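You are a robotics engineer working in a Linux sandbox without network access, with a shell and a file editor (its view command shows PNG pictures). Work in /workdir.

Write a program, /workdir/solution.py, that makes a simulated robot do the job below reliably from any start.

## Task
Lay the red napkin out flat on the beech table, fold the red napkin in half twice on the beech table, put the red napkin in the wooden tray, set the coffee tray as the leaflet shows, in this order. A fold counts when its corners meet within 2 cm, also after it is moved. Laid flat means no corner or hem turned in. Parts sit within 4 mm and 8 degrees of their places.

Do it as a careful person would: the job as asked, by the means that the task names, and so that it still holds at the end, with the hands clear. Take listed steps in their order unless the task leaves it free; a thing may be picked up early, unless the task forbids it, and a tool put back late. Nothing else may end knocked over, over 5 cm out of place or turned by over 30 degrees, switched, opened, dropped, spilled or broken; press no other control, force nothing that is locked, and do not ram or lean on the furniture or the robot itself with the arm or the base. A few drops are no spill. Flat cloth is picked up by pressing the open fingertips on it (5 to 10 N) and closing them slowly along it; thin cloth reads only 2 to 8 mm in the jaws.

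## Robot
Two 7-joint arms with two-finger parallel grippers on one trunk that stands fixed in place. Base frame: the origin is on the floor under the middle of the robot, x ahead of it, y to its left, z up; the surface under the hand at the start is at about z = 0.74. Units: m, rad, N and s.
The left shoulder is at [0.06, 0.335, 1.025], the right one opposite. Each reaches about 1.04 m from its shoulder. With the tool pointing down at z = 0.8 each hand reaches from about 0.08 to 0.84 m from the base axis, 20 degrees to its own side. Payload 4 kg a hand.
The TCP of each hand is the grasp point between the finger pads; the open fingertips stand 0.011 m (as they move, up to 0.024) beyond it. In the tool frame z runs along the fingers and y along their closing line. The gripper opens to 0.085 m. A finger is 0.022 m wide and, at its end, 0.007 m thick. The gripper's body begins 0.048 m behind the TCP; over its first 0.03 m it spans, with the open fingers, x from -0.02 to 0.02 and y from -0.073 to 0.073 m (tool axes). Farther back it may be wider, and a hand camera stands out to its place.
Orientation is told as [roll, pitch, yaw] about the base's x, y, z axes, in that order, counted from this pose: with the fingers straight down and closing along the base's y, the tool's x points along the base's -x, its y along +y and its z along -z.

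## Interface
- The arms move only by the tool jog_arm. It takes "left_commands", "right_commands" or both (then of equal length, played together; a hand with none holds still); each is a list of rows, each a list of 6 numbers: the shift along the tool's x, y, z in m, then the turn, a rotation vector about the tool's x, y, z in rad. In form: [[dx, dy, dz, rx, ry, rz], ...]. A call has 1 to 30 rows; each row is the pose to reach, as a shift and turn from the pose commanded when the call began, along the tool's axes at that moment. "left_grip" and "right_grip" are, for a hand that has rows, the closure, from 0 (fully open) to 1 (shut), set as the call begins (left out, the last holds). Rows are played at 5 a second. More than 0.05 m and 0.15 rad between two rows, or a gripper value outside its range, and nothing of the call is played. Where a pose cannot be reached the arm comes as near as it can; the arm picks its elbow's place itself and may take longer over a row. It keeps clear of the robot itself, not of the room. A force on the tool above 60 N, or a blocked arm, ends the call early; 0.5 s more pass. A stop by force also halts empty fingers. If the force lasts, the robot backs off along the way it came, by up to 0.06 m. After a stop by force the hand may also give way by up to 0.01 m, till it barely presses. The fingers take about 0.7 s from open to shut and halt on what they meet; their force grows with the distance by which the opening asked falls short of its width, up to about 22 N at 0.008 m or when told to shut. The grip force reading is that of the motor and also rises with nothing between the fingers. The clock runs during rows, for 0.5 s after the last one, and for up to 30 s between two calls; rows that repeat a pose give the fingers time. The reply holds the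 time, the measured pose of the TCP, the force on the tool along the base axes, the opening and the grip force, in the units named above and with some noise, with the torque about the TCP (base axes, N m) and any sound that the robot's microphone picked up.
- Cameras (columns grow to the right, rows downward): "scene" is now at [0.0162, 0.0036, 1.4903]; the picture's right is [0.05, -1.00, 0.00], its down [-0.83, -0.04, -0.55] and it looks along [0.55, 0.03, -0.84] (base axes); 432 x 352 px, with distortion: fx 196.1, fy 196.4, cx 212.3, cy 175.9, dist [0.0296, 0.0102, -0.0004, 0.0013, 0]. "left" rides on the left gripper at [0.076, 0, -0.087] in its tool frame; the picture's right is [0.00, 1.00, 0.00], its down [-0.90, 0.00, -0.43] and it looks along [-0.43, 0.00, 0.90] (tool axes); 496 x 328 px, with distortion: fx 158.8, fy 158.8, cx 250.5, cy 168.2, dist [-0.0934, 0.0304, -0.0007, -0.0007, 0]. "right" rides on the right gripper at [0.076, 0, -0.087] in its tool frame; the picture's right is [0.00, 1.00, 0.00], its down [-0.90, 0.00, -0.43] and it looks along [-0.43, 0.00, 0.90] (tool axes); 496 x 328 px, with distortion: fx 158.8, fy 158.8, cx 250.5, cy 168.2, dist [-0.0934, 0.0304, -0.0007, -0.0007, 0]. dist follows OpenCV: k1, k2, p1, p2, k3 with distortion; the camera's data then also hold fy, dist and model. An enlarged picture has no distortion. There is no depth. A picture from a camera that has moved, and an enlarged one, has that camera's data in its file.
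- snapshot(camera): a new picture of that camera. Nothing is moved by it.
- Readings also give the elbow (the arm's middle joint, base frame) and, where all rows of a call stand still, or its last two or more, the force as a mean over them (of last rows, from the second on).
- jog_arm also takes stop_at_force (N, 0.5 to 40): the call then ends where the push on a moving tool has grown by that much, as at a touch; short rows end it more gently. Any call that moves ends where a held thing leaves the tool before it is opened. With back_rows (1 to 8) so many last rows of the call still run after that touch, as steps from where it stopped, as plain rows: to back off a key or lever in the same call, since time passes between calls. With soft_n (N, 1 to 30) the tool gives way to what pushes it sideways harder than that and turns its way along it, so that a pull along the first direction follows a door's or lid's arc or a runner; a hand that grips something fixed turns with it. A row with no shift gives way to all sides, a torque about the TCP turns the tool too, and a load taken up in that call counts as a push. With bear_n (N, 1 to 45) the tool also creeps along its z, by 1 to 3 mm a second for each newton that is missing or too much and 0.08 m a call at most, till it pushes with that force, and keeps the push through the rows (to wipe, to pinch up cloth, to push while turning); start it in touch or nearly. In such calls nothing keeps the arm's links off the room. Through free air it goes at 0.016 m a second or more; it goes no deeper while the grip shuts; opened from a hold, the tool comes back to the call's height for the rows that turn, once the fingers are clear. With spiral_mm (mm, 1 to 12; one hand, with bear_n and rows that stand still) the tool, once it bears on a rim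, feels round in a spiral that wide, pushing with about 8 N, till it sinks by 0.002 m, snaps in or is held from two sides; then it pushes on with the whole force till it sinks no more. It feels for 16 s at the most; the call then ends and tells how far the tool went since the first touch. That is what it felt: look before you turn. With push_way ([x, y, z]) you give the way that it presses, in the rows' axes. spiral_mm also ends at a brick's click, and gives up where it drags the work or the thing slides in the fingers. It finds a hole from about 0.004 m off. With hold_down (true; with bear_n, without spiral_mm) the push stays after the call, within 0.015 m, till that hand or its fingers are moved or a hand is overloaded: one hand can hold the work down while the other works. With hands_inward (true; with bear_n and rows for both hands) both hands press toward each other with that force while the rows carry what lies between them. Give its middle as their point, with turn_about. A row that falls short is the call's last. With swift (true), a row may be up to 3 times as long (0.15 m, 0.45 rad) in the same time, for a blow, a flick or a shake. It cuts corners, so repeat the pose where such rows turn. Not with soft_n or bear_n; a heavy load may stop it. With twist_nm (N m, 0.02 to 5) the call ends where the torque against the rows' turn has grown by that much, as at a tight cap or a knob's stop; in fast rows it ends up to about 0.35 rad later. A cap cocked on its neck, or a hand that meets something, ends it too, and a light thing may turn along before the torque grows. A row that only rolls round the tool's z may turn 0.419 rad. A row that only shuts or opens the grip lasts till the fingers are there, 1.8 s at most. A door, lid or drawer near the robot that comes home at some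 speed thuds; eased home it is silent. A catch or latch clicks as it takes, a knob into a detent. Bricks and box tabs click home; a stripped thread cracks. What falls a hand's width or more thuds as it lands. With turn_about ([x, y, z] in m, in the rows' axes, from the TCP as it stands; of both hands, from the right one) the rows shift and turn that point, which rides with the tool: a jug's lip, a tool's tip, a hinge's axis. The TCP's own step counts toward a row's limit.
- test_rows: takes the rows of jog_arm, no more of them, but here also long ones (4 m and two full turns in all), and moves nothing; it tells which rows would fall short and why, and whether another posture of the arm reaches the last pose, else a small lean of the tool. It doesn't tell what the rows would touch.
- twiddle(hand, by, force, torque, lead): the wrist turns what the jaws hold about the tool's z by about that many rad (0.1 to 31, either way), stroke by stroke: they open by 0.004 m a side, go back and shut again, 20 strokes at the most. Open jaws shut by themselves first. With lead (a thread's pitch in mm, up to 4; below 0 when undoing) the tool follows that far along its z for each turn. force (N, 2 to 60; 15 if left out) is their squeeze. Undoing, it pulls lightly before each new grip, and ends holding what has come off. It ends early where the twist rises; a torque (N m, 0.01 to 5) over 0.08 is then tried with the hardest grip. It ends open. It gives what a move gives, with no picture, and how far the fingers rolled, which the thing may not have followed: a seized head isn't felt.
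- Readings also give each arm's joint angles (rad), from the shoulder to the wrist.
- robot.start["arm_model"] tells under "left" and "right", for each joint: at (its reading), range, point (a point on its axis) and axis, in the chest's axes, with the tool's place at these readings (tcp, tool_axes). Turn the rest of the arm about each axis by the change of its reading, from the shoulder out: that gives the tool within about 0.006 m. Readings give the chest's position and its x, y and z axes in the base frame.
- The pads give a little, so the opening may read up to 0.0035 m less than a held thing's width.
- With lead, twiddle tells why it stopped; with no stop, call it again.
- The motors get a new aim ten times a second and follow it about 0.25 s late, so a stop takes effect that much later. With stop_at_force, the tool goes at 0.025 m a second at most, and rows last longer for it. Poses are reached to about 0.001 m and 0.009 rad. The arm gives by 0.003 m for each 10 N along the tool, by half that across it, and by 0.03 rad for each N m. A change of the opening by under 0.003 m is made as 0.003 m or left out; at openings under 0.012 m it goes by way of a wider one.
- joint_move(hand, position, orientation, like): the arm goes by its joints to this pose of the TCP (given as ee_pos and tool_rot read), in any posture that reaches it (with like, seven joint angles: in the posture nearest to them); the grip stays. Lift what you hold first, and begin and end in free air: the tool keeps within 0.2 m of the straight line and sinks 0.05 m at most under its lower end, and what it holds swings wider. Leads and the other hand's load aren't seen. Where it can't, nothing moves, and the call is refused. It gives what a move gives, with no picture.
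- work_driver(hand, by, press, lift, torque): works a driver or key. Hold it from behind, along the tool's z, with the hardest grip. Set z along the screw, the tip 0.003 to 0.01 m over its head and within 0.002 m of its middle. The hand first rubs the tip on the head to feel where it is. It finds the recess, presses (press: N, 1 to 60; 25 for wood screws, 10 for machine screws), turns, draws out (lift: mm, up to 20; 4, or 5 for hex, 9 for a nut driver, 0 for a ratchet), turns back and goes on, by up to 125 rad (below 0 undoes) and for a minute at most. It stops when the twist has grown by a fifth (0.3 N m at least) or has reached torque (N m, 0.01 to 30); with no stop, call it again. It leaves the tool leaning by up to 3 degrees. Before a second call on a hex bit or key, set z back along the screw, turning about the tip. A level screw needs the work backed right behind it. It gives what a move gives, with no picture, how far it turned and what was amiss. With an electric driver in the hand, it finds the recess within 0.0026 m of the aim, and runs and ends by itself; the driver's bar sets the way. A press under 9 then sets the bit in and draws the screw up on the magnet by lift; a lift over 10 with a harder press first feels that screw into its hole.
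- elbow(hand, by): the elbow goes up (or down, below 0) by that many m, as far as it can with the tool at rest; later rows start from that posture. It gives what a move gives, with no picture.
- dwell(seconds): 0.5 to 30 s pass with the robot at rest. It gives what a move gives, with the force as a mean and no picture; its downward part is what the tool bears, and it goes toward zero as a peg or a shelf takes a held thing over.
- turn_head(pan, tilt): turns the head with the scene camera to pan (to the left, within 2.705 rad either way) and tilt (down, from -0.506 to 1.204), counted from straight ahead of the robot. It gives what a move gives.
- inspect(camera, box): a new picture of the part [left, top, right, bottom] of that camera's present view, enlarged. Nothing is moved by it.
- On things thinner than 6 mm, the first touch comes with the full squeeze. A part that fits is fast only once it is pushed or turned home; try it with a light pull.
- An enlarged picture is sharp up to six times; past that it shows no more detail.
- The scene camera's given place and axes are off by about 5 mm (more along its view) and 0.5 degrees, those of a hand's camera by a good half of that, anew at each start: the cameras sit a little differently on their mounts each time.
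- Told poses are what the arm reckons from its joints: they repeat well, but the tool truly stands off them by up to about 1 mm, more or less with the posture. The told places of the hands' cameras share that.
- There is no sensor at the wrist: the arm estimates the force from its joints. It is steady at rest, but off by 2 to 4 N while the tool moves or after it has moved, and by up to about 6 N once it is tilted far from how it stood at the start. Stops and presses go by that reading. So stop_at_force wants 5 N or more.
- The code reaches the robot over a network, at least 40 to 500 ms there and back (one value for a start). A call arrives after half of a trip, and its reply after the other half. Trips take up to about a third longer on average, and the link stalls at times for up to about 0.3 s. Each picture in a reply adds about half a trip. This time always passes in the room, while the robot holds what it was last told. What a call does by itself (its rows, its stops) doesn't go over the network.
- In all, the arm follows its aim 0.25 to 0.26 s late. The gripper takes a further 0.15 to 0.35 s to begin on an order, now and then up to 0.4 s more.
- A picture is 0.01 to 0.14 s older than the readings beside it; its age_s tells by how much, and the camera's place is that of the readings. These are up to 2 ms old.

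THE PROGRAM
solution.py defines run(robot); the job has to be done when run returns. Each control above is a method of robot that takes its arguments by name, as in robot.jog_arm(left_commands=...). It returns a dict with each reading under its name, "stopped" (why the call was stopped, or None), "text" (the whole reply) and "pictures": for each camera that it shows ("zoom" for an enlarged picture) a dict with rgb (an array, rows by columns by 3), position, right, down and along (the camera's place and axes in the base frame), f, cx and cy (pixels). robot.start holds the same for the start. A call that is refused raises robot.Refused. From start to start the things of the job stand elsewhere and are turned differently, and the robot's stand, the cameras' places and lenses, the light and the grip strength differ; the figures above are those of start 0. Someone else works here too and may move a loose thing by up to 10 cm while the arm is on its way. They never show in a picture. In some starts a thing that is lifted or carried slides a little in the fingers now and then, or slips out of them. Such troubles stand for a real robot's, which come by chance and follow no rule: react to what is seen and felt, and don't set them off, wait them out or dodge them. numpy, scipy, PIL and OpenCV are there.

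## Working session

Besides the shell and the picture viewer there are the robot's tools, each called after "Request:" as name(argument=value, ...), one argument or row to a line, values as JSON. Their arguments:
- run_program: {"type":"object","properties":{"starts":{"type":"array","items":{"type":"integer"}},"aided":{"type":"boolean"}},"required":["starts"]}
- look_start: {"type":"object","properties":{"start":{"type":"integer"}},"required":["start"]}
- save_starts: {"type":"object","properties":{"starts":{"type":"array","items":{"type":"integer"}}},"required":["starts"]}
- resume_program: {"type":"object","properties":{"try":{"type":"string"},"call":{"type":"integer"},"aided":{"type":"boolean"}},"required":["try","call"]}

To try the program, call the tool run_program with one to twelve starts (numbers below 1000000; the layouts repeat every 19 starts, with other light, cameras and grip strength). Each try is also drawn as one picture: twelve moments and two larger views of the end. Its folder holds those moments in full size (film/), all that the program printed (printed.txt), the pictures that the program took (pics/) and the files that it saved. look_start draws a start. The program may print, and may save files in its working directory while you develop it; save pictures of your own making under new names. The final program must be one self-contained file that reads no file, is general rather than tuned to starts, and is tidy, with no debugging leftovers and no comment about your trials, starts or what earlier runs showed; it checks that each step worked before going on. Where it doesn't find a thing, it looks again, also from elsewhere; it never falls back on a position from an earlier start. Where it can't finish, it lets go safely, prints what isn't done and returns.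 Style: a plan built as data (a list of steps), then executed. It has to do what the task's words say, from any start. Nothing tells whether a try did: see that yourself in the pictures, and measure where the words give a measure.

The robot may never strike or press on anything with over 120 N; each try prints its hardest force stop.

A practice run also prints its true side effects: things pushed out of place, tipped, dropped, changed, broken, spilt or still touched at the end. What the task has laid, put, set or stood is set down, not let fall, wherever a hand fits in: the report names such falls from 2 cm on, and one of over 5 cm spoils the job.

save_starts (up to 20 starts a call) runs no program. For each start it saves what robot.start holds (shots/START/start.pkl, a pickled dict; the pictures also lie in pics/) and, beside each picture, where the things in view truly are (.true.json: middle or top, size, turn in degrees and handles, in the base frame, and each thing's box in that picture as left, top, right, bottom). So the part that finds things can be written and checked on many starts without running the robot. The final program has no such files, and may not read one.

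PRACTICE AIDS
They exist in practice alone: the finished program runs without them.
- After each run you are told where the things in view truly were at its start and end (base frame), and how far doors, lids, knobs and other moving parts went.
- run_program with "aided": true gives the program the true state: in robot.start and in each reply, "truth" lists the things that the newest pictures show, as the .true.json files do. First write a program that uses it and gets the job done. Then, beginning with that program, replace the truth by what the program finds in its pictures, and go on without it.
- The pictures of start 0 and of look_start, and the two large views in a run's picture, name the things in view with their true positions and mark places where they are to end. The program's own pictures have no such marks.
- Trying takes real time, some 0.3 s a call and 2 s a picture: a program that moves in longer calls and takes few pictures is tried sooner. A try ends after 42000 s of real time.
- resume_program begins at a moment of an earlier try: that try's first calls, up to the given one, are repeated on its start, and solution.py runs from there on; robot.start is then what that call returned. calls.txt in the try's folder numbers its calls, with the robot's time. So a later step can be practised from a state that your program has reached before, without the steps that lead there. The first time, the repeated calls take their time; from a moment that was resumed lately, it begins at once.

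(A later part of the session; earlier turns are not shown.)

```bash
cd /workdir; cat src/42_flatten.py; cat src/35_job.py
```

```text
# ---------------------------------------------------------------- laying the napkin flat

HANG_Z = 1.075           # of the fingertips, with the napkin hanging clear of the table
TUCK = 0.006             # an outline that falls this far short of a corner has it turned in, unless its pattern shows
STROKE_END = 0.014       # from a corner to where the fingertips stop that stroke it


class Hold(Pinch):
    """A pinch on the outline, with the way from there into the cloth, the hems it lies on and the corner it is."""

    def __init__(self, spot, ridge, opening, inward, worth, hems=(), corner=None):
        super().__init__(spot, ridge, opening)
        self.inward, self.worth, self.hems, self.corner = direction(inward), worth, set(hems) - {-1}, corner

    def with_yaw(self, yaw):
        hold = copy.copy(self)
        hold.ridge = yaw
        return hold


def corner_holds(corner, wider, hems=()):
    return [Hold(corner.xy + RIDGE_INSET * along + (RIDGE_OFFSET + wider / 2) * across, heading(along), 0.04 + wider,
                 along + across, 2 * corner.score - 0.7, hems, corner) for along, across in (corner.legs, corner.legs[::-1])]


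def holds_on(job, cloth):
    """The places at which the napkin can be taken. Each miss makes the jaws open wider."""
    room, outline, normal, count = job.room, cloth.outline, cloth.normal, len(cloth.outline)
    wider = 0.008 * min(job.misses, 2)
    hem_at = np.full(count, -1)
    for number, (first, size) in enumerate(cloth.hem_runs()):
        hem_at[(first + np.arange(size)) % count] = number if size > 30 else -1
    holds = [hold for corner in cloth.corners
             for hold in corner_holds(corner, wider, hem_at[[corner.index - 5, (corner.index + 5) % count]])]
    inward = np.roll(outline, 22, axis=0) + np.roll(outline, -22, axis=0) - 2 * outline
    sharpness = np.sum(inward * normal, axis=1) / 0.044
    tips = (sharpness == ndimage.maximum_filter1d(sharpness, 25, mode="wrap")) & (sharpness > 0.4)
    inward = inward * (sharpness > 0)[:, None] + 0.01 * normal
    spots = outline + 0.025 * inward / length(inward)[:, None]
    weave = cloth.weave_at(spots)
    for i in np.flatnonzero((tips | (np.arange(count) % 14 == 0)) & ~cloth.cut):
        if any(length(corner.xy - outline[i]) < 0.04 for corner in cloth.corners):
            continue
        if hem_at[i] >= 0 and sharpness[i] < 0.2:
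            holds.append(Hold(outline[i] + RIDGE_INSET * normal[i], heading(normal[i]), 0.05 + wider, normal[i], 0.45,
                              [hem_at[i]]))
        else:
            holds += [Hold(spots[i], weave[i] + quarter, 0.05 + wider, inward[i], 0.7 * sharpness[i] * tips[i])
                      for quarter in (0, np.pi / 2)]

    def free(hold):
        fingers = hold.spot + np.outer((1, -1), unit(hold.ridge + np.pi / 2)) * (hold.opening / 2 + 0.004)
        off_rim = np.abs(room.things["wooden tray"].outside_by(fingers) + 0.005).min() > 0.02
        return (room.on_table(fingers, 0.008).all() and room.clearance(fingers, but="wooden tray").min() > 0.02
                and off_rim and cloth.view.at(cloth.mask, hold.spot) > 0.5)

    return [hold for hold in holds if free(hold)]


def neighbouring_corners(first, second):
    return bool(first.corner and second.corner and first.corner.parity != second.corner.parity
                and min(first.corner.score, second.corner.score) > 0.77 and length(first.spot - second.spot) < 0.30)


def promise(first, second, last_hem):
    """How well the napkin is likely to open when it hangs from these two holds."""
    line = first.spot - second.spot
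    span, worth = length(line), first.worth + second.worth
    if span < 0.15:
        return -np.inf
    worth += sum(0.4 * abs(unit(hold.ridge) @ line) / span for hold in (first, second) if hold.corner)
    if last_hem is not None and max(abs(hold.spot[0] - last_hem) for hold in (first, second)) < 0.065:
        worth -= 3
    if neighbouring_corners(first, second):
        return worth + 3
    if first.hems & second.hems:
        return worth + 0.2 + 7 * span
    return worth - 8 * max(span - 0.24, 0) - 2 * bool(first.corner and second.corner)


class Spread:
    """One go at spreading the napkin: lift it, pull it taut between the hands, and draw it over the table.

    The hands lay it forward (way 1) or backward (way -1), whichever leaves the held hem leading, unless it is
    to be turned over.
    """

    def __init__(self, job, holds, turn_over=False):
        self.job, self.y, self.turn_over = job, job.strip_middle(), turn_over
        room = job.room
        far = min(room.back(self.y + 0.17), room.back(self.y - 0.17))
        self.turn, self.way, self.span, self.widest, self.by_hem = 0.0, 1, 0.0, 0.0, False
        if len(holds) == 2:
            left, right = holds["left"], holds["right"]
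            line = left.spot - right.spot
            self.turn = wrap(np.pi / 2 - heading(line))
            self.span = length(line) - sum(length(slack) for slack in slack_for(holds).values())
            self.widest = min(0.35, 2 * min(abs(side - self.y) for side in room.free_sides()) - 0.13)
            self.by_hem = neighbouring_corners(left, right) or bool(left.hems & right.hems)
            if self.by_hem and not turn_over and turned(left.inward + right.inward, self.turn)[0] > 0:
                self.way = -1
            if neighbouring_corners(left, right):
                self.widest = NAPKIN - sum(RIDGE_INSET if abs(unit(hold.ridge) @ direction(line)) > 0.707
                                           else RIDGE_OFFSET + hold.opening / 2 for hold in (left, right))
        self.end = min(far - 0.085, room.front + 0.305) if self.way > 0 else room.front + 0.075
        self.start = room.front + 0.03 if self.way > 0 else min(self.end + 0.33, far - 0.015)
        choices = [self._wrist_choices(hand, hold) for hand, hold in holds.items()]
        self.cost, best = min(((self._cost(choice), choice) for choice in itertools.product(*choices)),
                              key=lambda option: option[0])
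        self.holds = {hand: hold for hand, (_, hold, _) in zip(holds, best)}
        self.last_yaws = {hand: yaw for hand, (_, _, yaw) in zip(holds, best)}

    def _wrist_choices(self, hand, hold):
        """The best ways to turn a wrist: what each costs, the hold with its yaw, and the yaw at the end."""
        room, choices = self.job.room, []
        middle = middle_yaw(hand, hold.spot)
        nearest = middle + wrap(hold.ridge - middle, np.pi)
        for yaw in (nearest, nearest - np.sign(nearest - middle) * np.pi):
            first = awkwardness(room, hand, hold.with_yaw(yaw).tool(hand, 0.0))
            below = np.floor((yaw + self.turn) / (np.pi / 2))
            for last_yaw in np.pi / 2 * (below + np.arange(*((0, 2) if self.span else (-1, 3)))):
                last = fingertips_at((self.end, self.y + SIDE[hand] * self.span / 2), TABLE_Z, last_yaw)
                twist = abs(last_yaw - yaw - self.turn) * (1.5 if self.by_hem else 0.25)
                trailing = self.way * turned(hold.inward, last_yaw - yaw)[0] * (-1 if self.turn_over else 1)
                cost = first + awkwardness(room, hand, within_reach(hand, last)) + twist + 0.8 * max(trailing, 0)
                choices.append((cost + 0.02 * abs(SIDE[hand] * yaw - 1.6), hold.with_yaw(yaw), last_yaw))
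        return choices

    def _cost(self, choice):
        cost = sum(part[0] for part in choice)
        if len(choice) == 1:
            return cost
        holds = {hand: hold for hand, (_, hold, _) in zip(HANDS, choice)}
        slack = slack_for(holds)
        down = [shifted(hold.tool(hand, 0.0), xy=slack[hand]) for hand, hold in holds.items()]
        pairs = [down, [shifted(tool, xy=0.2 * (PARKED[hand][:2] - tool[:2])) for hand, tool in zip(HANDS, down)],
                 [pose((0, SIDE[hand] * self.span / 2), 1, yaw) for hand, (_, _, yaw) in zip(HANDS, choice)]]
        return (cost + 100 * max(crowding(*pair) for pair in pairs) + 4 * max(abs(self.turn) - 1.65, 0)
                + 0.08 * abs(self.turn) + 0.3 * (self.way < 0))

    def _poses(self, hands, middle, z, span, part=1.0):
        """The hands about this middle, with this part of their turn done."""
        line = unit(np.pi / 2 - (1 - part) * self.turn)
        yaws = {hand: (1 - part) * self.holds[hand].ridge + part * self.last_yaws[hand] for hand in hands}
        return {hand: within_reach(hand, fingertips_at(middle + SIDE[hand] * line * span / 2, z, yaws[hand]))
                for hand in hands}

    def _tips(self, hands):
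        rig = self.job.rig
        tips = np.array([(rig.aim[hand][:3] + SHUT_TIP * axes_of(rig.aim[hand])[:, 2])[:2] for hand in hands])
        return tips.mean(axis=0), length(tips[0] - tips[-1])

    def run(self, cloth):
        """Tells whether all the hands held the napkin to the end."""
        job, rig = self.job, self.job.rig
        if not take(job, cloth, self.holds, least=0.1):
            return False
        hands = list(self.holds)
        taken, span = self._tips(hands)
        above = np.array([self.start, self.y])
        follow(job, [self._poses(hands, taken + part * (above - taken), z, span, part)
                     for part, z in ((0, 0.80), (0.25, 0.90), (0.5, 0.98), (0.75, 1.04), (1, HANG_Z))])
        if len(holding(job, hands)) == 2 and self.widest > span + 0.004:
            taut = not rig.move(self._poses(hands, above, HANG_Z, self.widest), stop_at_force=5)
            span = self._tips(hands)[1] - 0.01 * taut
        held = holding(job, hands)
        if len(held) == 1 < len(hands):
            job.park(set(hands) - set(held))
            span = 0.0
        if held:
            self._lay(held, span)
        return held == hands

    def _lay(self, hands, span):
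        """Lay the napkin down behind the hands: drawn over the table's front edge, or lowered toward the robot."""
        front, start, end, way = self.job.room.front, self.start, self.end, self.way
        if way > 0:
            behind = max(front - 0.045, 0.175)
            path = [(behind, 1.035), (behind, 0.915), (front + 0.11, 0.80)]
        else:
            path = [(start + part * (end - start), z) for part, z in ((0, 1.035), (0.2, 0.985), (0.5, 0.90), (0.8, 0.815))]
        path += [(end + 0.008 * way, 0.772), (end, TABLE_Z + 0.004)]
        follow(self.job, [self._poses(hands, np.array([x, self.y]), z, span) for x, z in path], speed=0.18)
        sweeps = {}
        for hand in hands:
            outward, across = np.array([way, SIDE[hand] * (span > 0)]), unit(self.last_yaws[hand] + np.pi / 2)
            sweeps[hand] = outward * (0.015, 0.004) + across * (across @ outward) * self.holds[hand].opening / 2
        let_go(self.job, {hand: self.holds[hand].opening + 0.004 for hand in hands}, sweeps)


def plan_spread(job, cloth, last_hem, one_handed):
    """The most promising way to lift the napkin that also suits the arms."""
    holds = holds_on(job, cloth)
    if not holds:
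        raise StepFailed("no part of the napkin lies free")
    for hold in holds:
        hold.worth += job.chance.normal(0, 0.06 + 0.15 * job.misses)
    pairs = [(promise(*pair, last_hem), pair) for pair in itertools.combinations(holds, 2) if not one_handed]
    best, best_value = None, -1.0
    for value, pair in sorted(pairs, key=lambda option: -option[0])[:80]:
        for left, right in (pair, pair[::-1]):
            if value > best_value and left.spot[1] > right.spot[1] - 0.06:
                spread = Spread(job, {"left": left, "right": right})
                if value - spread.cost > best_value and spread.cost < 2:
                    best, best_value = spread, value - spread.cost
    if best:
        return best
    singles = sorted(holds, key=lambda hold: -hold.worth - 4 * length(hold.spot - cloth.middle))[:6]
    spreads = [(hold, Spread(job, {hand: hold})) for hold in singles for hand in HANDS]
    return min(spreads, key=lambda option: option[1].cost + 0.1 * singles.index(option[0]))[1]


def plan_turning_over(job, cloth):
    """A lay that turns the napkin over, so that its most blunted corner comes to lie near, with the tuck on top."""
    frame = cloth.frame()
    legs = [[direction(frame[(k + step) % 4] - frame[k]) for step in (1, -1)] for k in range(4)]
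    holds = [corner_holds(Corner(frame[k], legs[k], (k, 0), 1.0, 0), 0.0) for k in range(4)]
    spreads = [Spread(job, {"left": left, "right": right}, turn_over=True)
               for k in range(4) if np.argmax(cloth.blunted()) not in (k, (k + 1) % 4)
               for left, right in itertools.product(holds[k], holds[(k + 1) % 4]) if left.spot[1] > right.spot[1] - 0.06]
    return min(spreads, key=lambda spread: spread.cost)


def stroke_corners(job, cloth, pairs, stretch):
    """Run the shut fingertips out over these pairs of corners, which turns them back out, and then pull them apart."""
    rig = job.rig
    for pair in pairs:
        for _ in range(2):
            frame = cloth.frame()
            corners = dict(zip(HANDS, frame[list(pair)]))
            outward = {hand: direction(corner - frame.mean(axis=0)) for hand, corner in corners.items()}
            ends = {hand: Pinch(corners[hand] - STROKE_END * outward[hand], SIDE[hand] * np.pi / 2, 0.0) for hand in HANDS}
            if approach(job, cloth, ends, least=0.55, untouched=False):
                break
            job.misses += 1
            cloth = look_at_napkin(job)
            if not is_whole_square(cloth, 0.03):
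                return
        else:
            return
        job.misses = 0
        first, last = ({hand: shifted(end.tool(hand, 0.004), xy=-back * outward[hand]) for hand, end in ends.items()}
                       for back in (0.041, 0.0))
        follow(job, [{hand: shifted(tool, 0.025) for hand, tool in first.items()}])
        follow(job, [first, last], speed=0.06)
        if stretch:
            diagonal = length(ends["left"].spot - ends["right"].spot) + 2 * STROKE_END
            pull = np.clip((NAPKIN * np.sqrt(2) - diagonal) / 2, 0, 0.015) + 0.002
            rig.move({hand: [last[hand]] * 3 + [shifted(last[hand], xy=pull * outward[hand])] for hand in HANDS},
                     speed=0.04, rest=1, bear_n=5)
        rig.move({hand: shifted(rig.aim[hand], 0.08) for hand in HANDS}, speed=0.15)


def is_whole_square(cloth, slack):
    """Whether the outline is the whole napkin, with no hem turned in."""
    return (cloth.area > (0.965 - 3 * slack) * NAPKIN ** 2 and cloth.sides().min() > 0.282 - slack
            and cloth.bulge() < 0.012 + slack / 2 and cloth.hem.mean() > 0.8 - 2 * slack)


def has_tuck(cloth, slack):
    """Whether a corner is turned in."""
    return (cloth.blunted() > np.where(cloth.confirmed(), TUCK + 0.004 + slack / 2, TUCK + slack / 4)).any()


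def needs_no_smoothing(cloth):
    diagonals = length(cloth.frame()[:2] - cloth.frame()[2:])
    return (is_whole_square(cloth, -0.003) and cloth.confirmed().all() and cloth.bulge() < 0.009
            and np.ptp(diagonals) < 0.015)


def flatten(job):
    """Spread the napkin again and again, each time by the best places that show, and smooth it, till it lies flat."""
    areas, last_hem, smoothed, eased = [], None, 0, 0.0
    while job.patience() > 0:
        cloth = look_at_napkin(job)
        if (smoothed or needs_no_smoothing(cloth)) and is_whole_square(cloth, eased) and not has_tuck(cloth, eased):
            return
        if smoothed < 2 and is_whole_square(cloth, 0.012 if smoothed else 0.03):
            stroke_corners(job, cloth, [(0, 2), (1, 3)], stretch=True)
            smoothed, eased = smoothed + 1, min(eased + 0.002, 0.008)
            continue
        if smoothed and is_whole_square(cloth, 0.02) and has_tuck(cloth, eased):
            spread = plan_turning_over(job, cloth)
        else:
            areas += [cloth.area] * (not job.misses)
            stuck = len(areas) > 3 and max(areas[-3:]) < 0.58 * NAPKIN ** 2
            spread = plan_spread(job, cloth, last_hem, one_handed=stuck or job.misses > 3)
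        if len(spread.holds) == 1:
            areas.clear()
        if spread.run(cloth):
            last_hem = spread.end if spread.by_hem else None
            if spread.turn_over:
                stroke_corners(job, look_at_napkin(job), [(1, 2)], stretch=False)
        smoothed = 0
    raise StepFailed("the napkin would not lie flat")


# ---------------------------------------------------------------- getting ready, and the wooden tray

PARKED = {"left": pose((0.42, 0.40), 1.03, np.pi / 2), "right": pose((0.42, -0.42), 1.03, -np.pi / 2)}
RIM_MIDDLE = 0.1165      # from the wooden tray's centre
STRIP_WIDTH = 0.50       # the free strip wanted for spreading the napkin
NAPKIN_SECONDS = 1500    # after this long the napkin is not laid out anew


def way_to_park(hand, tool):
    """Up first, and apart from the other hand before turning."""
    lifted = pose(tool[:2], max(tool[2], 0.90), tool[5])
    apart = pose(0.65 * tool[:2] + 0.35 * PARKED[hand][:2], max(tool[2], 0.96), tool[5])
    return [leaned_into_reach(hand, lifted), leaned_into_reach(hand, apart), PARKED[hand]]


class Job:
    """The robot and what it knows of the table."""

    def __init__(self, robot):
        self.rig = Rig(robot)
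        self.room = None
        self.tray_shift = np.zeros(2)    # how far the robot itself has slid the wooden tray
        self.misses = 0                  # pinches in a row that did not get the napkin
        self.top_stripes = None          # where the stripes begin at the corner that the folds bring to the top
        self.chance = np.random.default_rng(0)
        self.parts = {}
        self.parts_set = []

    def park(self, hands=HANDS):
        """Raise these hands and take them to the sides, out of the scene camera's view and of each other's way."""
        rig = self.rig
        for _ in range(3):
            away = [hand for hand in hands if length(rig.aim[hand][:3] - PARKED[hand][:3]) > 0.03]
            if away:
                rig.dash({hand: way_to_park(hand, rig.aim[hand]) for hand in away})
            astray = [hand for hand in away if rig.wound_up(hand) or length(rig.aim[hand] - PARKED[hand]) > 0.1]
            if all([rig.repose(hand, shifted(PARKED[hand], 0.02)) for hand in astray]):
                return

    def correct_scene(self, offset):
        """Allow for things lying this far from where the scene camera shows them."""
        self.room.shift(offset)
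        self.rig.camera_error["scene"][:3] += self.rig.lens["scene"][0].axes @ at_height(offset, 0.0)

    def patience(self):
        """The part of the time for the napkin that is still left."""
        return 1 - self.rig.reply["time"] / NAPKIN_SECONDS

    def strip_middle(self):
        """The y at which the napkin is laid out."""
        right, left = self.room.free_sides()
        return float(np.clip(0.0, right + 0.21, max(left - 0.21, right + 0.21)))


def survey(job):
    """Bring the arms into their usual posture and find the things on the table."""
    rig = job.rig
    for hand in HANDS:
        if rig.wound_up(hand) or rig.reply[hand + "_joint angles"][6] < 0.9:
            rig.repose(hand, pose((0.45, 0.27 * SIDE[hand]), 1.05, 0.0))
    rig.level_head()
    rig.dash({"left": pose((0.42, 0.40), 1.08, np.pi / 2), "right": pose((0.42, -0.45), 1.08, -np.pi / 2)})
    for hand in HANDS:
        rig.gauge_by_fingers(hand)
    job.room = Room(rig.snapshot("scene"))
    from_afar = job.room.things["wooden tray"].centre
    offset = look_at_wooden_tray(job).centre - from_afar
    if length(offset) < 0.035:
        job.correct_scene(offset / 2)


def look_at_wooden_tray(job):
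    for height in (1.06, 1.11):
        job.rig.dash({"left": pose(job.room.things["wooden tray"].centre + (0, 0.06), height, np.pi / 2)})
        if job.room.find_again("wooden tray", job.rig.snapshot("left")):
            return job.room.things["wooden tray"]
    raise StepFailed("the wooden tray is not to be seen")


def slide_wooden_tray(job, shift):
    """Take the tray by the middle of its left rim and slide it, till it has been slid by this much in all."""
    rig, room = job.rig, job.room
    for _ in range(6):
        tray = room.things["wooden tray"]
        if length(shift - job.tray_shift) < 0.012:
            return
        outward = np.pi / 2 + wrap(tray.yaw, np.pi / 2)
        grip = pose(tray.centre + RIM_MIDDLE * unit(outward), 0.780, outward + np.pi / 2)
        rig.dash({"left": shifted(grip, 0.25)}, {"left": 0.045})
        if not room.find_again("wooden tray", rig.snapshot("left")):
            look_at_wooden_tray(job)
        if length(room.things["wooden tray"].centre - tray.centre) > 0.012:
            continue
        rig.move({"left": shifted(grip, 0.03)}, rest=1)
        if rig.move({"left": grip}, speed=0.025, stop_at_force=8):
            rig.stay(["left"], gap=0.0)
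            if 0.002 < rig.gap("left") < 0.02:
                rig.move({"left": shifted(grip, xy=shift - job.tray_shift)}, speed=0.15, rest=1)
                way = rig.aim["left"][:2] - grip[:2]
                job.tray_shift += way
                room.things["wooden tray"] = Box(tray.centre + way, tray.yaw, tray.size)
            rig.stay(["left"], gap=0.04)
        rig.move({"left": shifted(rig.aim["left"], 0.08)}, go_on=True)
        look_at_wooden_tray(job)
    raise StepFailed("the wooden tray would not slide")


def make_room(job):
    """Slide the wooden tray aside, as far as spreading the napkin needs."""
    room = job.room
    right, left = room.free_sides()
    way = min(STRIP_WIDTH - (left - right), room.left - 0.01 - room.things["wooden tray"].corners()[:, 1].max())
    if way > 0.03:
        slide_wooden_tray(job, job.tray_shift + (0, way))


def return_wooden_tray(job):
    slide_wooden_tray(job, np.zeros(2))
```

```bash
cd /workdir; cat src/30_clothvis.py; cat src/40_handling.py
```

```text
# ---------------------------------------------------------------- seeing the napkin

NAPKIN = 0.295
CHECK_PERIOD = 0.03425
STRIPE_WIDTH = 0.0145
FIRST_STRIPE = (0.006, 0.020)   # from a hem to the middle of its first red stripe: two hems of each kind


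def stripes(distance, first):
    off = np.abs(wrap(distance - first, CHECK_PERIOD))
    return np.clip((STRIPE_WIDTH / 2 - off) / 0.004 + 0.5, 0, 1)


def gingham(across, along):
    """Redness of the check pattern where these two stripe profiles cross."""
    return (0.17 * np.add.outer(across, along) + 0.34 * np.outer(across, along)).astype(np.float32)


def cloth_tones(view):
    """The redness that shows the checks, and the tint that tells wood from cloth."""
    return (1 - np.exp(-view.red)).astype(np.float32), np.clip(view.yellow - 0.2 * view.red, -0.4, 0.8).astype(np.float32)


class Corner:
    """A true corner of the napkin, lying open on the table."""

    def __init__(self, xy, legs, kinds, score, index):
        self.xy, self.legs, self.score, self.index = xy, legs, score, index
        self.parity = sum(kinds) % 2    # neighbouring corners differ in this


class Cloth:
    """The napkin's outline in a top view, with the hems and corners that its pattern confirms."""

    def __init__(self, view, allowed, tint_play=np.inf):
        self.view = view
        self.usable = usable = view.seen & allowed
        self.redness, tint = cloth_tones(view)
        wood = (tint > np.percentile(tint[usable], 90) - 0.13) & usable
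        wood_tint, wood_red = np.median(tint[wood]), np.median(view.red[wood])
        bright = view.rgb[..., 0] > 0.3 * np.median(view.rgb[..., 0][wood])
        checks = (view.red > wood_red + 0.4) & (tint < wood_tint - 0.1) & bright & usable
        whites = ndimage.maximum_filter(checks, 25) & (view.red < wood_red) & bright
        white_tint, pink_tint = np.percentile(tint[whites], (25, 75)) if whites.any() else (-1.0, -1.0)
        limit = min(wood_tint - np.clip(0.55 * (wood_tint - white_tint), 0.05, 0.125), pink_tint + tint_play)
        mask = (tint < limit) & (view.red > min(wood_red - 0.55, -0.1)) & bright & usable | checks
        shaded_wood = (tint > limit - 0.06) & (view.rgb[..., 2] < 1.15 * np.median(view.rgb[..., 2][wood])) & ~checks
        sure = ndimage.binary_opening(mask & ~shaded_wood, np.ones((3, 3)))
        mask = ndimage.binary_opening(mask, np.ones((3, 3))) & ndimage.grey_closing(sure, 13)
        labels, count = ndimage.label(mask)
        votes = np.bincount(labels[checks], minlength=count + 1)
        votes[0] = 0
        self.found = votes.max() * view.step ** 2 > 4e-5
        if not self.found:
            return
        self.mask = ndimage.binary_fill_holes(labels == votes.argmax())
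        self.area = self.mask.sum() * view.step ** 2
        self.middle = view.xy[self.mask].mean(axis=0)
        self._trace_outline()
        self.hem = self._hem_scores() > 0.72
        self.corners = self._find_corners()

    def _trace_outline(self):
        """Outline points 1 mm apart, counterclockwise, with their inward normals."""
        contours = cv2.findContours(self.mask.astype(np.uint8), cv2.RETR_EXTERNAL, cv2.CHAIN_APPROX_NONE)[0]
        points = self.view.place(max(contours, key=len)[:, 0])
        points = ndimage.gaussian_filter1d(points, 1.0, axis=0, mode="wrap")
        if cv2.contourArea(points.astype(np.float32), True) < 0:
            points = points[::-1]
        points = np.vstack([points, points[:1]])
        run = np.concatenate([[0], np.cumsum(length(np.diff(points, axis=0)))])
        even = np.arange(0, run[-1], 0.001)
        self.outline = np.stack([np.interp(even, run, points[:, k]) for k in (0, 1)], axis=1)
        tangent = ndimage.gaussian_filter1d(self.outline, 6, axis=0, order=1, mode="wrap")
        self.normal = turned(tangent / length(tangent)[:, None], np.pi / 2)
        self.cut = self.view.at(ndimage.binary_erosion(self.usable, iterations=3), self.outline) < 0.5

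    def _hem_scores(self):
        """For each outline point, how well the pattern beside it fits a hem rather than a fold."""
        depth, along = np.arange(2, 31) * 0.001, np.arange(-18, 19) * 0.001
        strip = self.view.at(self.redness, self.outline[:, None] + self.normal[:, None] * depth[:, None])
        strip = np.pad(strip, ((18, 18), (0, 0)), mode="wrap")
        scores = [cv2.matchTemplate(strip, gingham(stripes(along, phase), stripes(depth, first)),
                                    cv2.TM_CCOEFF_NORMED)[:, 0]
                  for first in FIRST_STRIPE for phase in np.arange(16) * CHECK_PERIOD / 16]
        return np.where(self.cut, 0, np.max(scores, axis=0))

    def _find_corners(self):
        outline, count = self.outline, len(self.outline)
        ahead, behind = np.roll(outline, -15, axis=0) - outline, np.roll(outline, 15, axis=0) - outline
        angle = (np.arctan2(behind[:, 1], behind[:, 0]) - np.arctan2(ahead[:, 1], ahead[:, 0])) % (2 * np.pi)
        sharpest = (angle == ndimage.minimum_filter1d(angle, 21, mode="wrap")) & (angle < 2.2) & ~self.cut
        depth = np.arange(2, 36) * 0.001
        corners = []
        for index in np.flatnonzero(sharpest):
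            legs = []
            for sense in (1, -1):
                points = outline[(index + sense * np.arange(4, 28)) % count]
                axis = np.linalg.svd(points - points.mean(axis=0), full_matrices=False)[2][0]
                legs.append((points.mean(axis=0), axis * np.sign(axis @ (points[-1] - points[0]))))
            (a, u), (b, v) = legs
            if abs(u @ v) > 0.55:
                continue
            xy = a + u * np.linalg.solve(np.column_stack([u, -v]), b - a)[0]
            if length(xy - outline[index]) > 0.006:
                continue
            patch = self.view.at(self.redness, xy + depth[:, None, None] * u + depth[None, :, None] * v)
            score, kinds = max(
                (correlation(patch, gingham(stripes(depth, FIRST_STRIPE[i]), stripes(depth, FIRST_STRIPE[j]))), (i, j))
                for i in (0, 1) for j in (0, 1))
            if score > 0.72:
                corners.append(Corner(xy, (u, v), kinds, score, index))
        return corners

    def hem_runs(self):
        """Stretches of the outline that are one hem, as (first index, number of points)."""
        count = len(self.outline)
        hem = ndimage.minimum_filter1d(ndimage.maximum_filter1d(self.hem, 25, mode="wrap"), 25, mode="wrap")
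        for corner in self.corners:
            hem[(corner.index + np.arange(-30, 31)) % count] = True
        bend = np.sum(np.roll(self.normal, 9, axis=0) * np.roll(self.normal, -9, axis=0), axis=1)
        for corner in self.corners:
            bend[(corner.index + np.arange(-22, 23)) % count] = 1
        hem &= bend > 0.8
        hem[[corner.index for corner in self.corners]] = False
        starts = np.flatnonzero(hem & ~np.roll(hem, 1))
        return [(int(first), int(np.argmin(np.roll(hem, -first)))) for first in starts]

    def weave_at(self, xy):
        """The heading of the checks about these places, to within a quarter turn."""
        down, right = np.gradient(cv2.GaussianBlur(self.redness, (0, 0), 1.5))
        slope = down + 1j * right
        votes = slope ** 4 / (np.abs(slope) ** 2 + 1e-9) * ndimage.binary_erosion(self.mask, iterations=4)
        real, imaginary = (self.view.at(cv2.GaussianBlur(part, (0, 0), 12), xy) for part in (votes.real, votes.imag))
        return np.arctan2(imaginary, real) / 4

    def quadrangle(self):
        """The outline's four outermost points: far left, near left, near right and far right."""
        yaw = wrap(np.radians(cv2.minAreaRect((1000 * self.outline).astype(np.float32))[2]), np.pi / 2)
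        return self.outline[np.argmax(self.outline @ unit(yaw + np.pi / 4 + np.pi / 2 * np.arange(4)), axis=0)]

    def frame(self):
        """Where the lines through the outline's four sides meet: the corners, as they would be if none were turned in."""
        ends = np.roll(self.quadrangle(), -1, axis=0)
        lines = []
        for first, last in zip(self.quadrangle(), ends):
            along, aside = turned(self.outline - first, -heading(last - first)).T
            on_side = (np.abs(along / length(last - first) - 0.5) < 0.42) & (np.abs(aside) < 0.04)
            if on_side.sum() < 10:
                return self.quadrangle()
            vx, vy, x, y = cv2.fitLine((1000 * self.outline[on_side]).astype(np.float32), cv2.DIST_L1, 0, 0.01, 0.01).ravel()
            lines.append((-vy, vx, (vx * y - vy * x) / 1000))
        pairs = np.stack([lines, np.roll(lines, 1, axis=0)], axis=1).astype(float)
        return np.array([np.linalg.lstsq(pair[:, :2], pair[:, 2], rcond=None)[0] for pair in pairs])

    def sides(self):
        """The lengths of the frame's left, near, right and far sides."""
        corners = self.frame()
        return length(np.roll(corners, -1, axis=0) - corners)

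    def bulge(self):
        """How far the outline strays from the frame."""
        polygon = (1000 * self.frame()).astype(np.float32)
        return max(abs(cv2.pointPolygonTest(polygon, point, True)) for point in (1000 * self.outline[::4]).tolist()) / 1000

    def blunted(self):
        """By how much the outline falls short of each corner of the frame."""
        corners = self.frame()
        outward = corners - corners.mean(axis=0)
        outward /= length(outward)[:, None]
        return np.sum(corners * outward, axis=1) - (self.outline @ outward.T).max(axis=0)

    def confirmed(self):
        """For each corner of the frame, whether the pattern shows a true corner there."""
        return np.array([any(length(corner.xy - xy) < 0.02 for corner in self.corners) for xy in self.frame()])

    def edge_towards(self, xy, way):
        """Where a line from this place in this direction leaves the cloth."""
        ahead, aside = turned(self.outline - xy, -heading(way)).T
        return xy + way * ahead[np.abs(aside) < max(0.01, 2 * np.abs(aside).min())].max()

    def shift_to(self, view, xy):
        """How far the part about this place lies elsewhere in another top view, and how alike the two are."""
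        patch = xy - np.moveaxis(np.mgrid[-40:41, -40:41], 0, -1) * view.step
        level = self.view.at(ndimage.binary_erosion(self.usable, iterations=6), patch).round()
        likeness = sum(weight * cv2.matchTemplate(theirs, self.view.at(ours, patch), cv2.TM_CCOEFF_NORMED, mask=level)
                       for weight, ours, theirs in zip((0.3, 0.7), cloth_tones(self.view), cloth_tones(view)))
        likeness = np.nan_to_num(likeness, posinf=0.0, neginf=0.0)
        shifts = view.xy[40:-40, 40:-40] - xy
        best = np.unravel_index(np.argmax(likeness - 2 * (length(shifts) > CHECK_PERIOD / 2)), likeness.shape)
        return shifts[best], float(likeness[best])

    def first_stripe(self, edge, inward, depth):
        """How far in from this point the red stripes begin, to within a period, going by the checks at this depth."""
        steps = np.linspace(-CHECK_PERIOD, CHECK_PERIOD, 64, endpoint=False)
        patch = edge + (depth + steps)[:, None, None] * inward + 0.5 * steps[:, None] * turned(inward, np.pi / 2)
        wave = self.view.at(self.redness, patch).mean(axis=1) @ np.exp(2j * np.pi * (depth + steps) / CHECK_PERIOD)
        return float(np.angle(wave)) * CHECK_PERIOD / (2 * np.pi)

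    def frame_corner(self, number):
        """This corner of the frame, and the directions of its two sides."""
        corner, after, _, before = np.roll(self.frame(), -number, axis=0)
        return corner, np.array([direction(after - corner), direction(before - corner)])

    def corner_stripes(self, number):
        """How far from this corner of the frame the red stripes begin, along each of its two sides."""
        corner, legs = self.frame_corner(number)
        return np.array([self.first_stripe(corner + 0.04 * across, along, 0.04) for along, across in (legs, legs[::-1])])

    def evenness(self, number):
        """How well the checks near this corner of the frame fit those of one smooth layer."""
        (corner, legs), depth = self.frame_corner(number), np.arange(20, 72) * 0.001
        patch = self.view.at(self.redness, corner + depth[:, None, None] * legs[0] + depth[None, :, None] * legs[1])
        return correlation(patch, gingham(*(stripes(depth, first) for first in self.corner_stripes(number))))


# ---------------------------------------------------------------- handling the napkin

SHUT_TIP = fingertip(0.0)
TRAY_FLOOR_Z = 0.745
HELD_GAP = 0.001         # the jaws read less than this when they are empty
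RIDGE_INSET = 0.016      # from a hem to a pinch whose ridge runs away from that hem
RIDGE_OFFSET = 0.0255    # from a hem to a pinch whose ridge runs along that hem

# Discs that cover a hand seen from above: how far ahead of the TCP, how far aside, and the radius.
HAND_DISCS = np.array([(0, 0, 0.055), (-0.075, 0, 0.035), (0, 0.05, 0.022), (0, -0.05, 0.022)])


class Pinch:
    """A place to take the napkin by, and the heading of the ridge that the jaws raise there."""

    def __init__(self, spot, ridge, opening, lean=(0.0, 0.0)):
        self.spot, self.ridge, self.opening, self.lean = spot, ridge, opening, lean

    def tool(self, hand, height):
        """The pose with the open fingertips this high over the place."""
        z = TABLE_Z + height + fingertip(self.opening) - SHUT_TIP
        return within_reach(hand, fingertips_at(self.spot, z, self.ridge, self.lean))


def fingertips_at(xy, z, yaw, lean=(0.0, 0.0)):
    """The pose that brings the shut fingertips here, with the hand leaning over by this vector of angles."""
    ahead, aside = turned(lean, -yaw)
    tool = pose(xy, z, yaw, ahead, -aside)
    tool[:3] -= SHUT_TIP * axes_of(tool)[:, 2]
    return tool


def within_reach(hand, tool):
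    """The pose, leaned about its fingertips if the arm's reach asks for it."""
    leaned = leaned_into_reach(hand, tool)
    leaned[:3] += SHUT_TIP * (axes_of(tool)[:, 2] - axes_of(leaned)[:, 2])
    leaned[2] += 0.011 * abs(leaned[4] - tool[4])
    return leaned


def hand_discs(tool):
    return tool[:2] + turned(HAND_DISCS[:, :2], tool[5])


def awkwardness(room, hand, tool):
    """How ill a pose near the table suits an arm, and how near it comes to the leaflet."""
    x, y = hand_discs(tool).T
    return (3 * (not yaw_allowed(hand, tool)) + 60 * beyond_reach(hand, tool) + abs(tool[4])
            + 60 * max((x + HAND_DISCS[:, 2] - room.back(y)).max() - 0.015, 0))


def crowding(first, second):
    """By how much the two hands or their wrists would overlap."""
    radii = HAND_DISCS[:, 2]
    overlap = radii[:, None] + radii - length(hand_discs(first)[:, None] - hand_discs(second))
    return max(overlap.max(), 0.125 - length(wrist_of(first) - wrist_of(second)), 0)


def level_corners(low, high):
    return at_height([low, high, (low[0], high[1]), (high[0], low[1])], TABLE_Z)


def see_cloth(job, picture, low, high, in_tray=False):
    """What a picture shows of the napkin, either on the bare table or inside the wooden tray."""
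    room, view = job.room, TopView(picture, low, high, z=(TRAY_FLOOR_Z if in_tray else TABLE_Z) + 0.002)
    if in_tray:
        return Cloth(view, room.things["wooden tray"].outside_by(view.xy) < -0.008, tint_play=0.05)
    allowed = room.on_table(view.xy, -0.008) & (room.clearance(view.xy) > 0.004)
    return Cloth(view, allowed & (view.xy[..., 0] < room.back(view.xy[..., 1]) - 0.006))


def look_into_tray(job):
    tray = look_at_wooden_tray(job)
    picture = job.rig.enlarge("left", at_height(tray.corners(), TRAY_FLOOR_Z))
    return see_cloth(job, picture, tray.centre - 0.2, tray.centre + 0.2, in_tray=True)


def look_at_napkin(job):
    """The napkin as it lies between the trays, else anywhere on the table, else in the wooden tray."""
    room = job.room
    job.park()
    right, left = room.free_sides()
    for margin in (0.02, 0.3):
        low = (room.front - 0.02, right - margin)
        high = (max(room.back(right), room.back(left)), left + margin)
        cloth = see_cloth(job, job.rig.enlarge("scene", level_corners(low, high)), low, high)
        if cloth.found and cloth.area > 0.005:
            return cloth
    cloth = look_into_tray(job)
    if not cloth.found:
        raise StepFailed("the napkin is not to be seen")
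    return cloth


def follow(job, waypoints, **options):
    """Lead the hands through these sets of poses, also if the cloth leaves one of them on the way."""
    return job.rig.move({hand: [tools[hand] for tools in waypoints] for hand in waypoints[0]}, go_on=True, **options)


def holding(job, hands):
    return [hand for hand in hands if job.rig.gap(hand) > HELD_GAP]


def approach(job, cloth, pinches, least=0.65, untouched=True):
    """Hover over the pinches and correct them by the hands' own cameras.

    Tells whether the napkin is still there, which it is if it looks at least so much alike. If it is untouched since
    it was seen, the correction also tells how far off the scene camera is.
    """
    rig = job.rig
    hover = {hand: pinch.tool(hand, 0.105) for hand, pinch in pinches.items()}
    rig.dash({hand: [pose(0.7 * rig.aim[hand][:2] + 0.3 * tool[:2], 0.97, tool[5]), shifted(tool, 0.03), tool]
              for hand, tool in hover.items()}, {hand: pinch.opening for hand, pinch in pinches.items()})
    for hand, pinch in pinches.items():
        if length(rig.aim[hand][:3] - hover[hand][:3]) > 0.01:
            return False
        shift, likeness = cloth.shift_to(TopView(rig.snapshot(hand), pinch.spot - 0.07, pinch.spot + 0.07), pinch.spot)
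        if likeness < least - 0.2 * job.misses:
            return False
        if likeness > 0.55:
            pinch.spot = pinch.spot + shift
        if likeness > 0.85 and untouched and job.room.clearance(pinch.spot) > 0:
            job.correct_scene(0.25 * shift)
    return True


def slack_for(pinches):
    """How far each hand goes toward the other before closing, so that the jaws need not stretch the cloth."""
    if len(pinches) == 1:
        return dict.fromkeys(pinches, np.zeros(2))
    line = direction(pinches["left"].spot - pinches["right"].spot)
    return {hand: -SIDE[hand] * line * pinch.opening / 2 * abs(line @ unit(pinch.ridge + np.pi / 2))
            for hand, pinch in pinches.items()}


def press_and_close(job, pinches):
    rig, slack = job.rig, slack_for(pinches)
    rig.move({hand: pinch.tool(hand, 0.005) for hand, pinch in pinches.items()}, speed=0.14)
    rig.move({hand: [rig.aim[hand]] * 3 + [shifted(rig.aim[hand], xy=slack[hand])] for hand in pinches},
             speed=0.04, bear_n=7)
    rig.stay(pinches, gap=0.0, rows=4, bear_n=7)


def take(job, cloth, pinches, least=0.65):
    """Pinch the napkin at these places. Tells whether every hand holds it; if not, none is left on it."""
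    if approach(job, cloth, pinches, least):
        press_and_close(job, pinches)
        if len(holding(job, pinches)) == len(pinches):
            job.misses = 0
            return True
        let_go(job, {hand: pinch.opening for hand, pinch in pinches.items()},
               {hand: -slack for hand, slack in slack_for(pinches).items()})
    job.misses += 1
    return False


def let_go(job, openings, sweeps):
    """Open the fingers while they rest on the cloth and sweep it, which smooths the pinched ridge out again."""
    rig = job.rig
    rig.stay(openings, rows=2, bear_n=4)
    rig.move({hand: shifted(rig.aim[hand], xy=sweeps[hand]) for hand in openings}, openings,
             speed=0.04, rest=2, go_on=True, bear_n=4)
    rig.move({hand: shifted(rig.aim[hand], 0.06) for hand in openings}, speed=0.15, go_on=True)
```

Request:
save_starts(
  starts=[0],
)

```text
shots/0: start.pkl, pics/000_scene.true.json, pics/000_right.true.json, pics/000_left.true.json
```

```bash
cd /workdir; ls runs | tail -20; ls old
```

```text
042_start209
042_start210
042_start211
044_start201
044_start204
044_start211
046_start114
046_start115
046_start116
046_start117
046_start118
046_start119
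046_start126
046_start127
046_start128
046_start129
046_start130
046_start131
048_start129
049_start126
src_021
src_033
src_039
src_042
src_045
```

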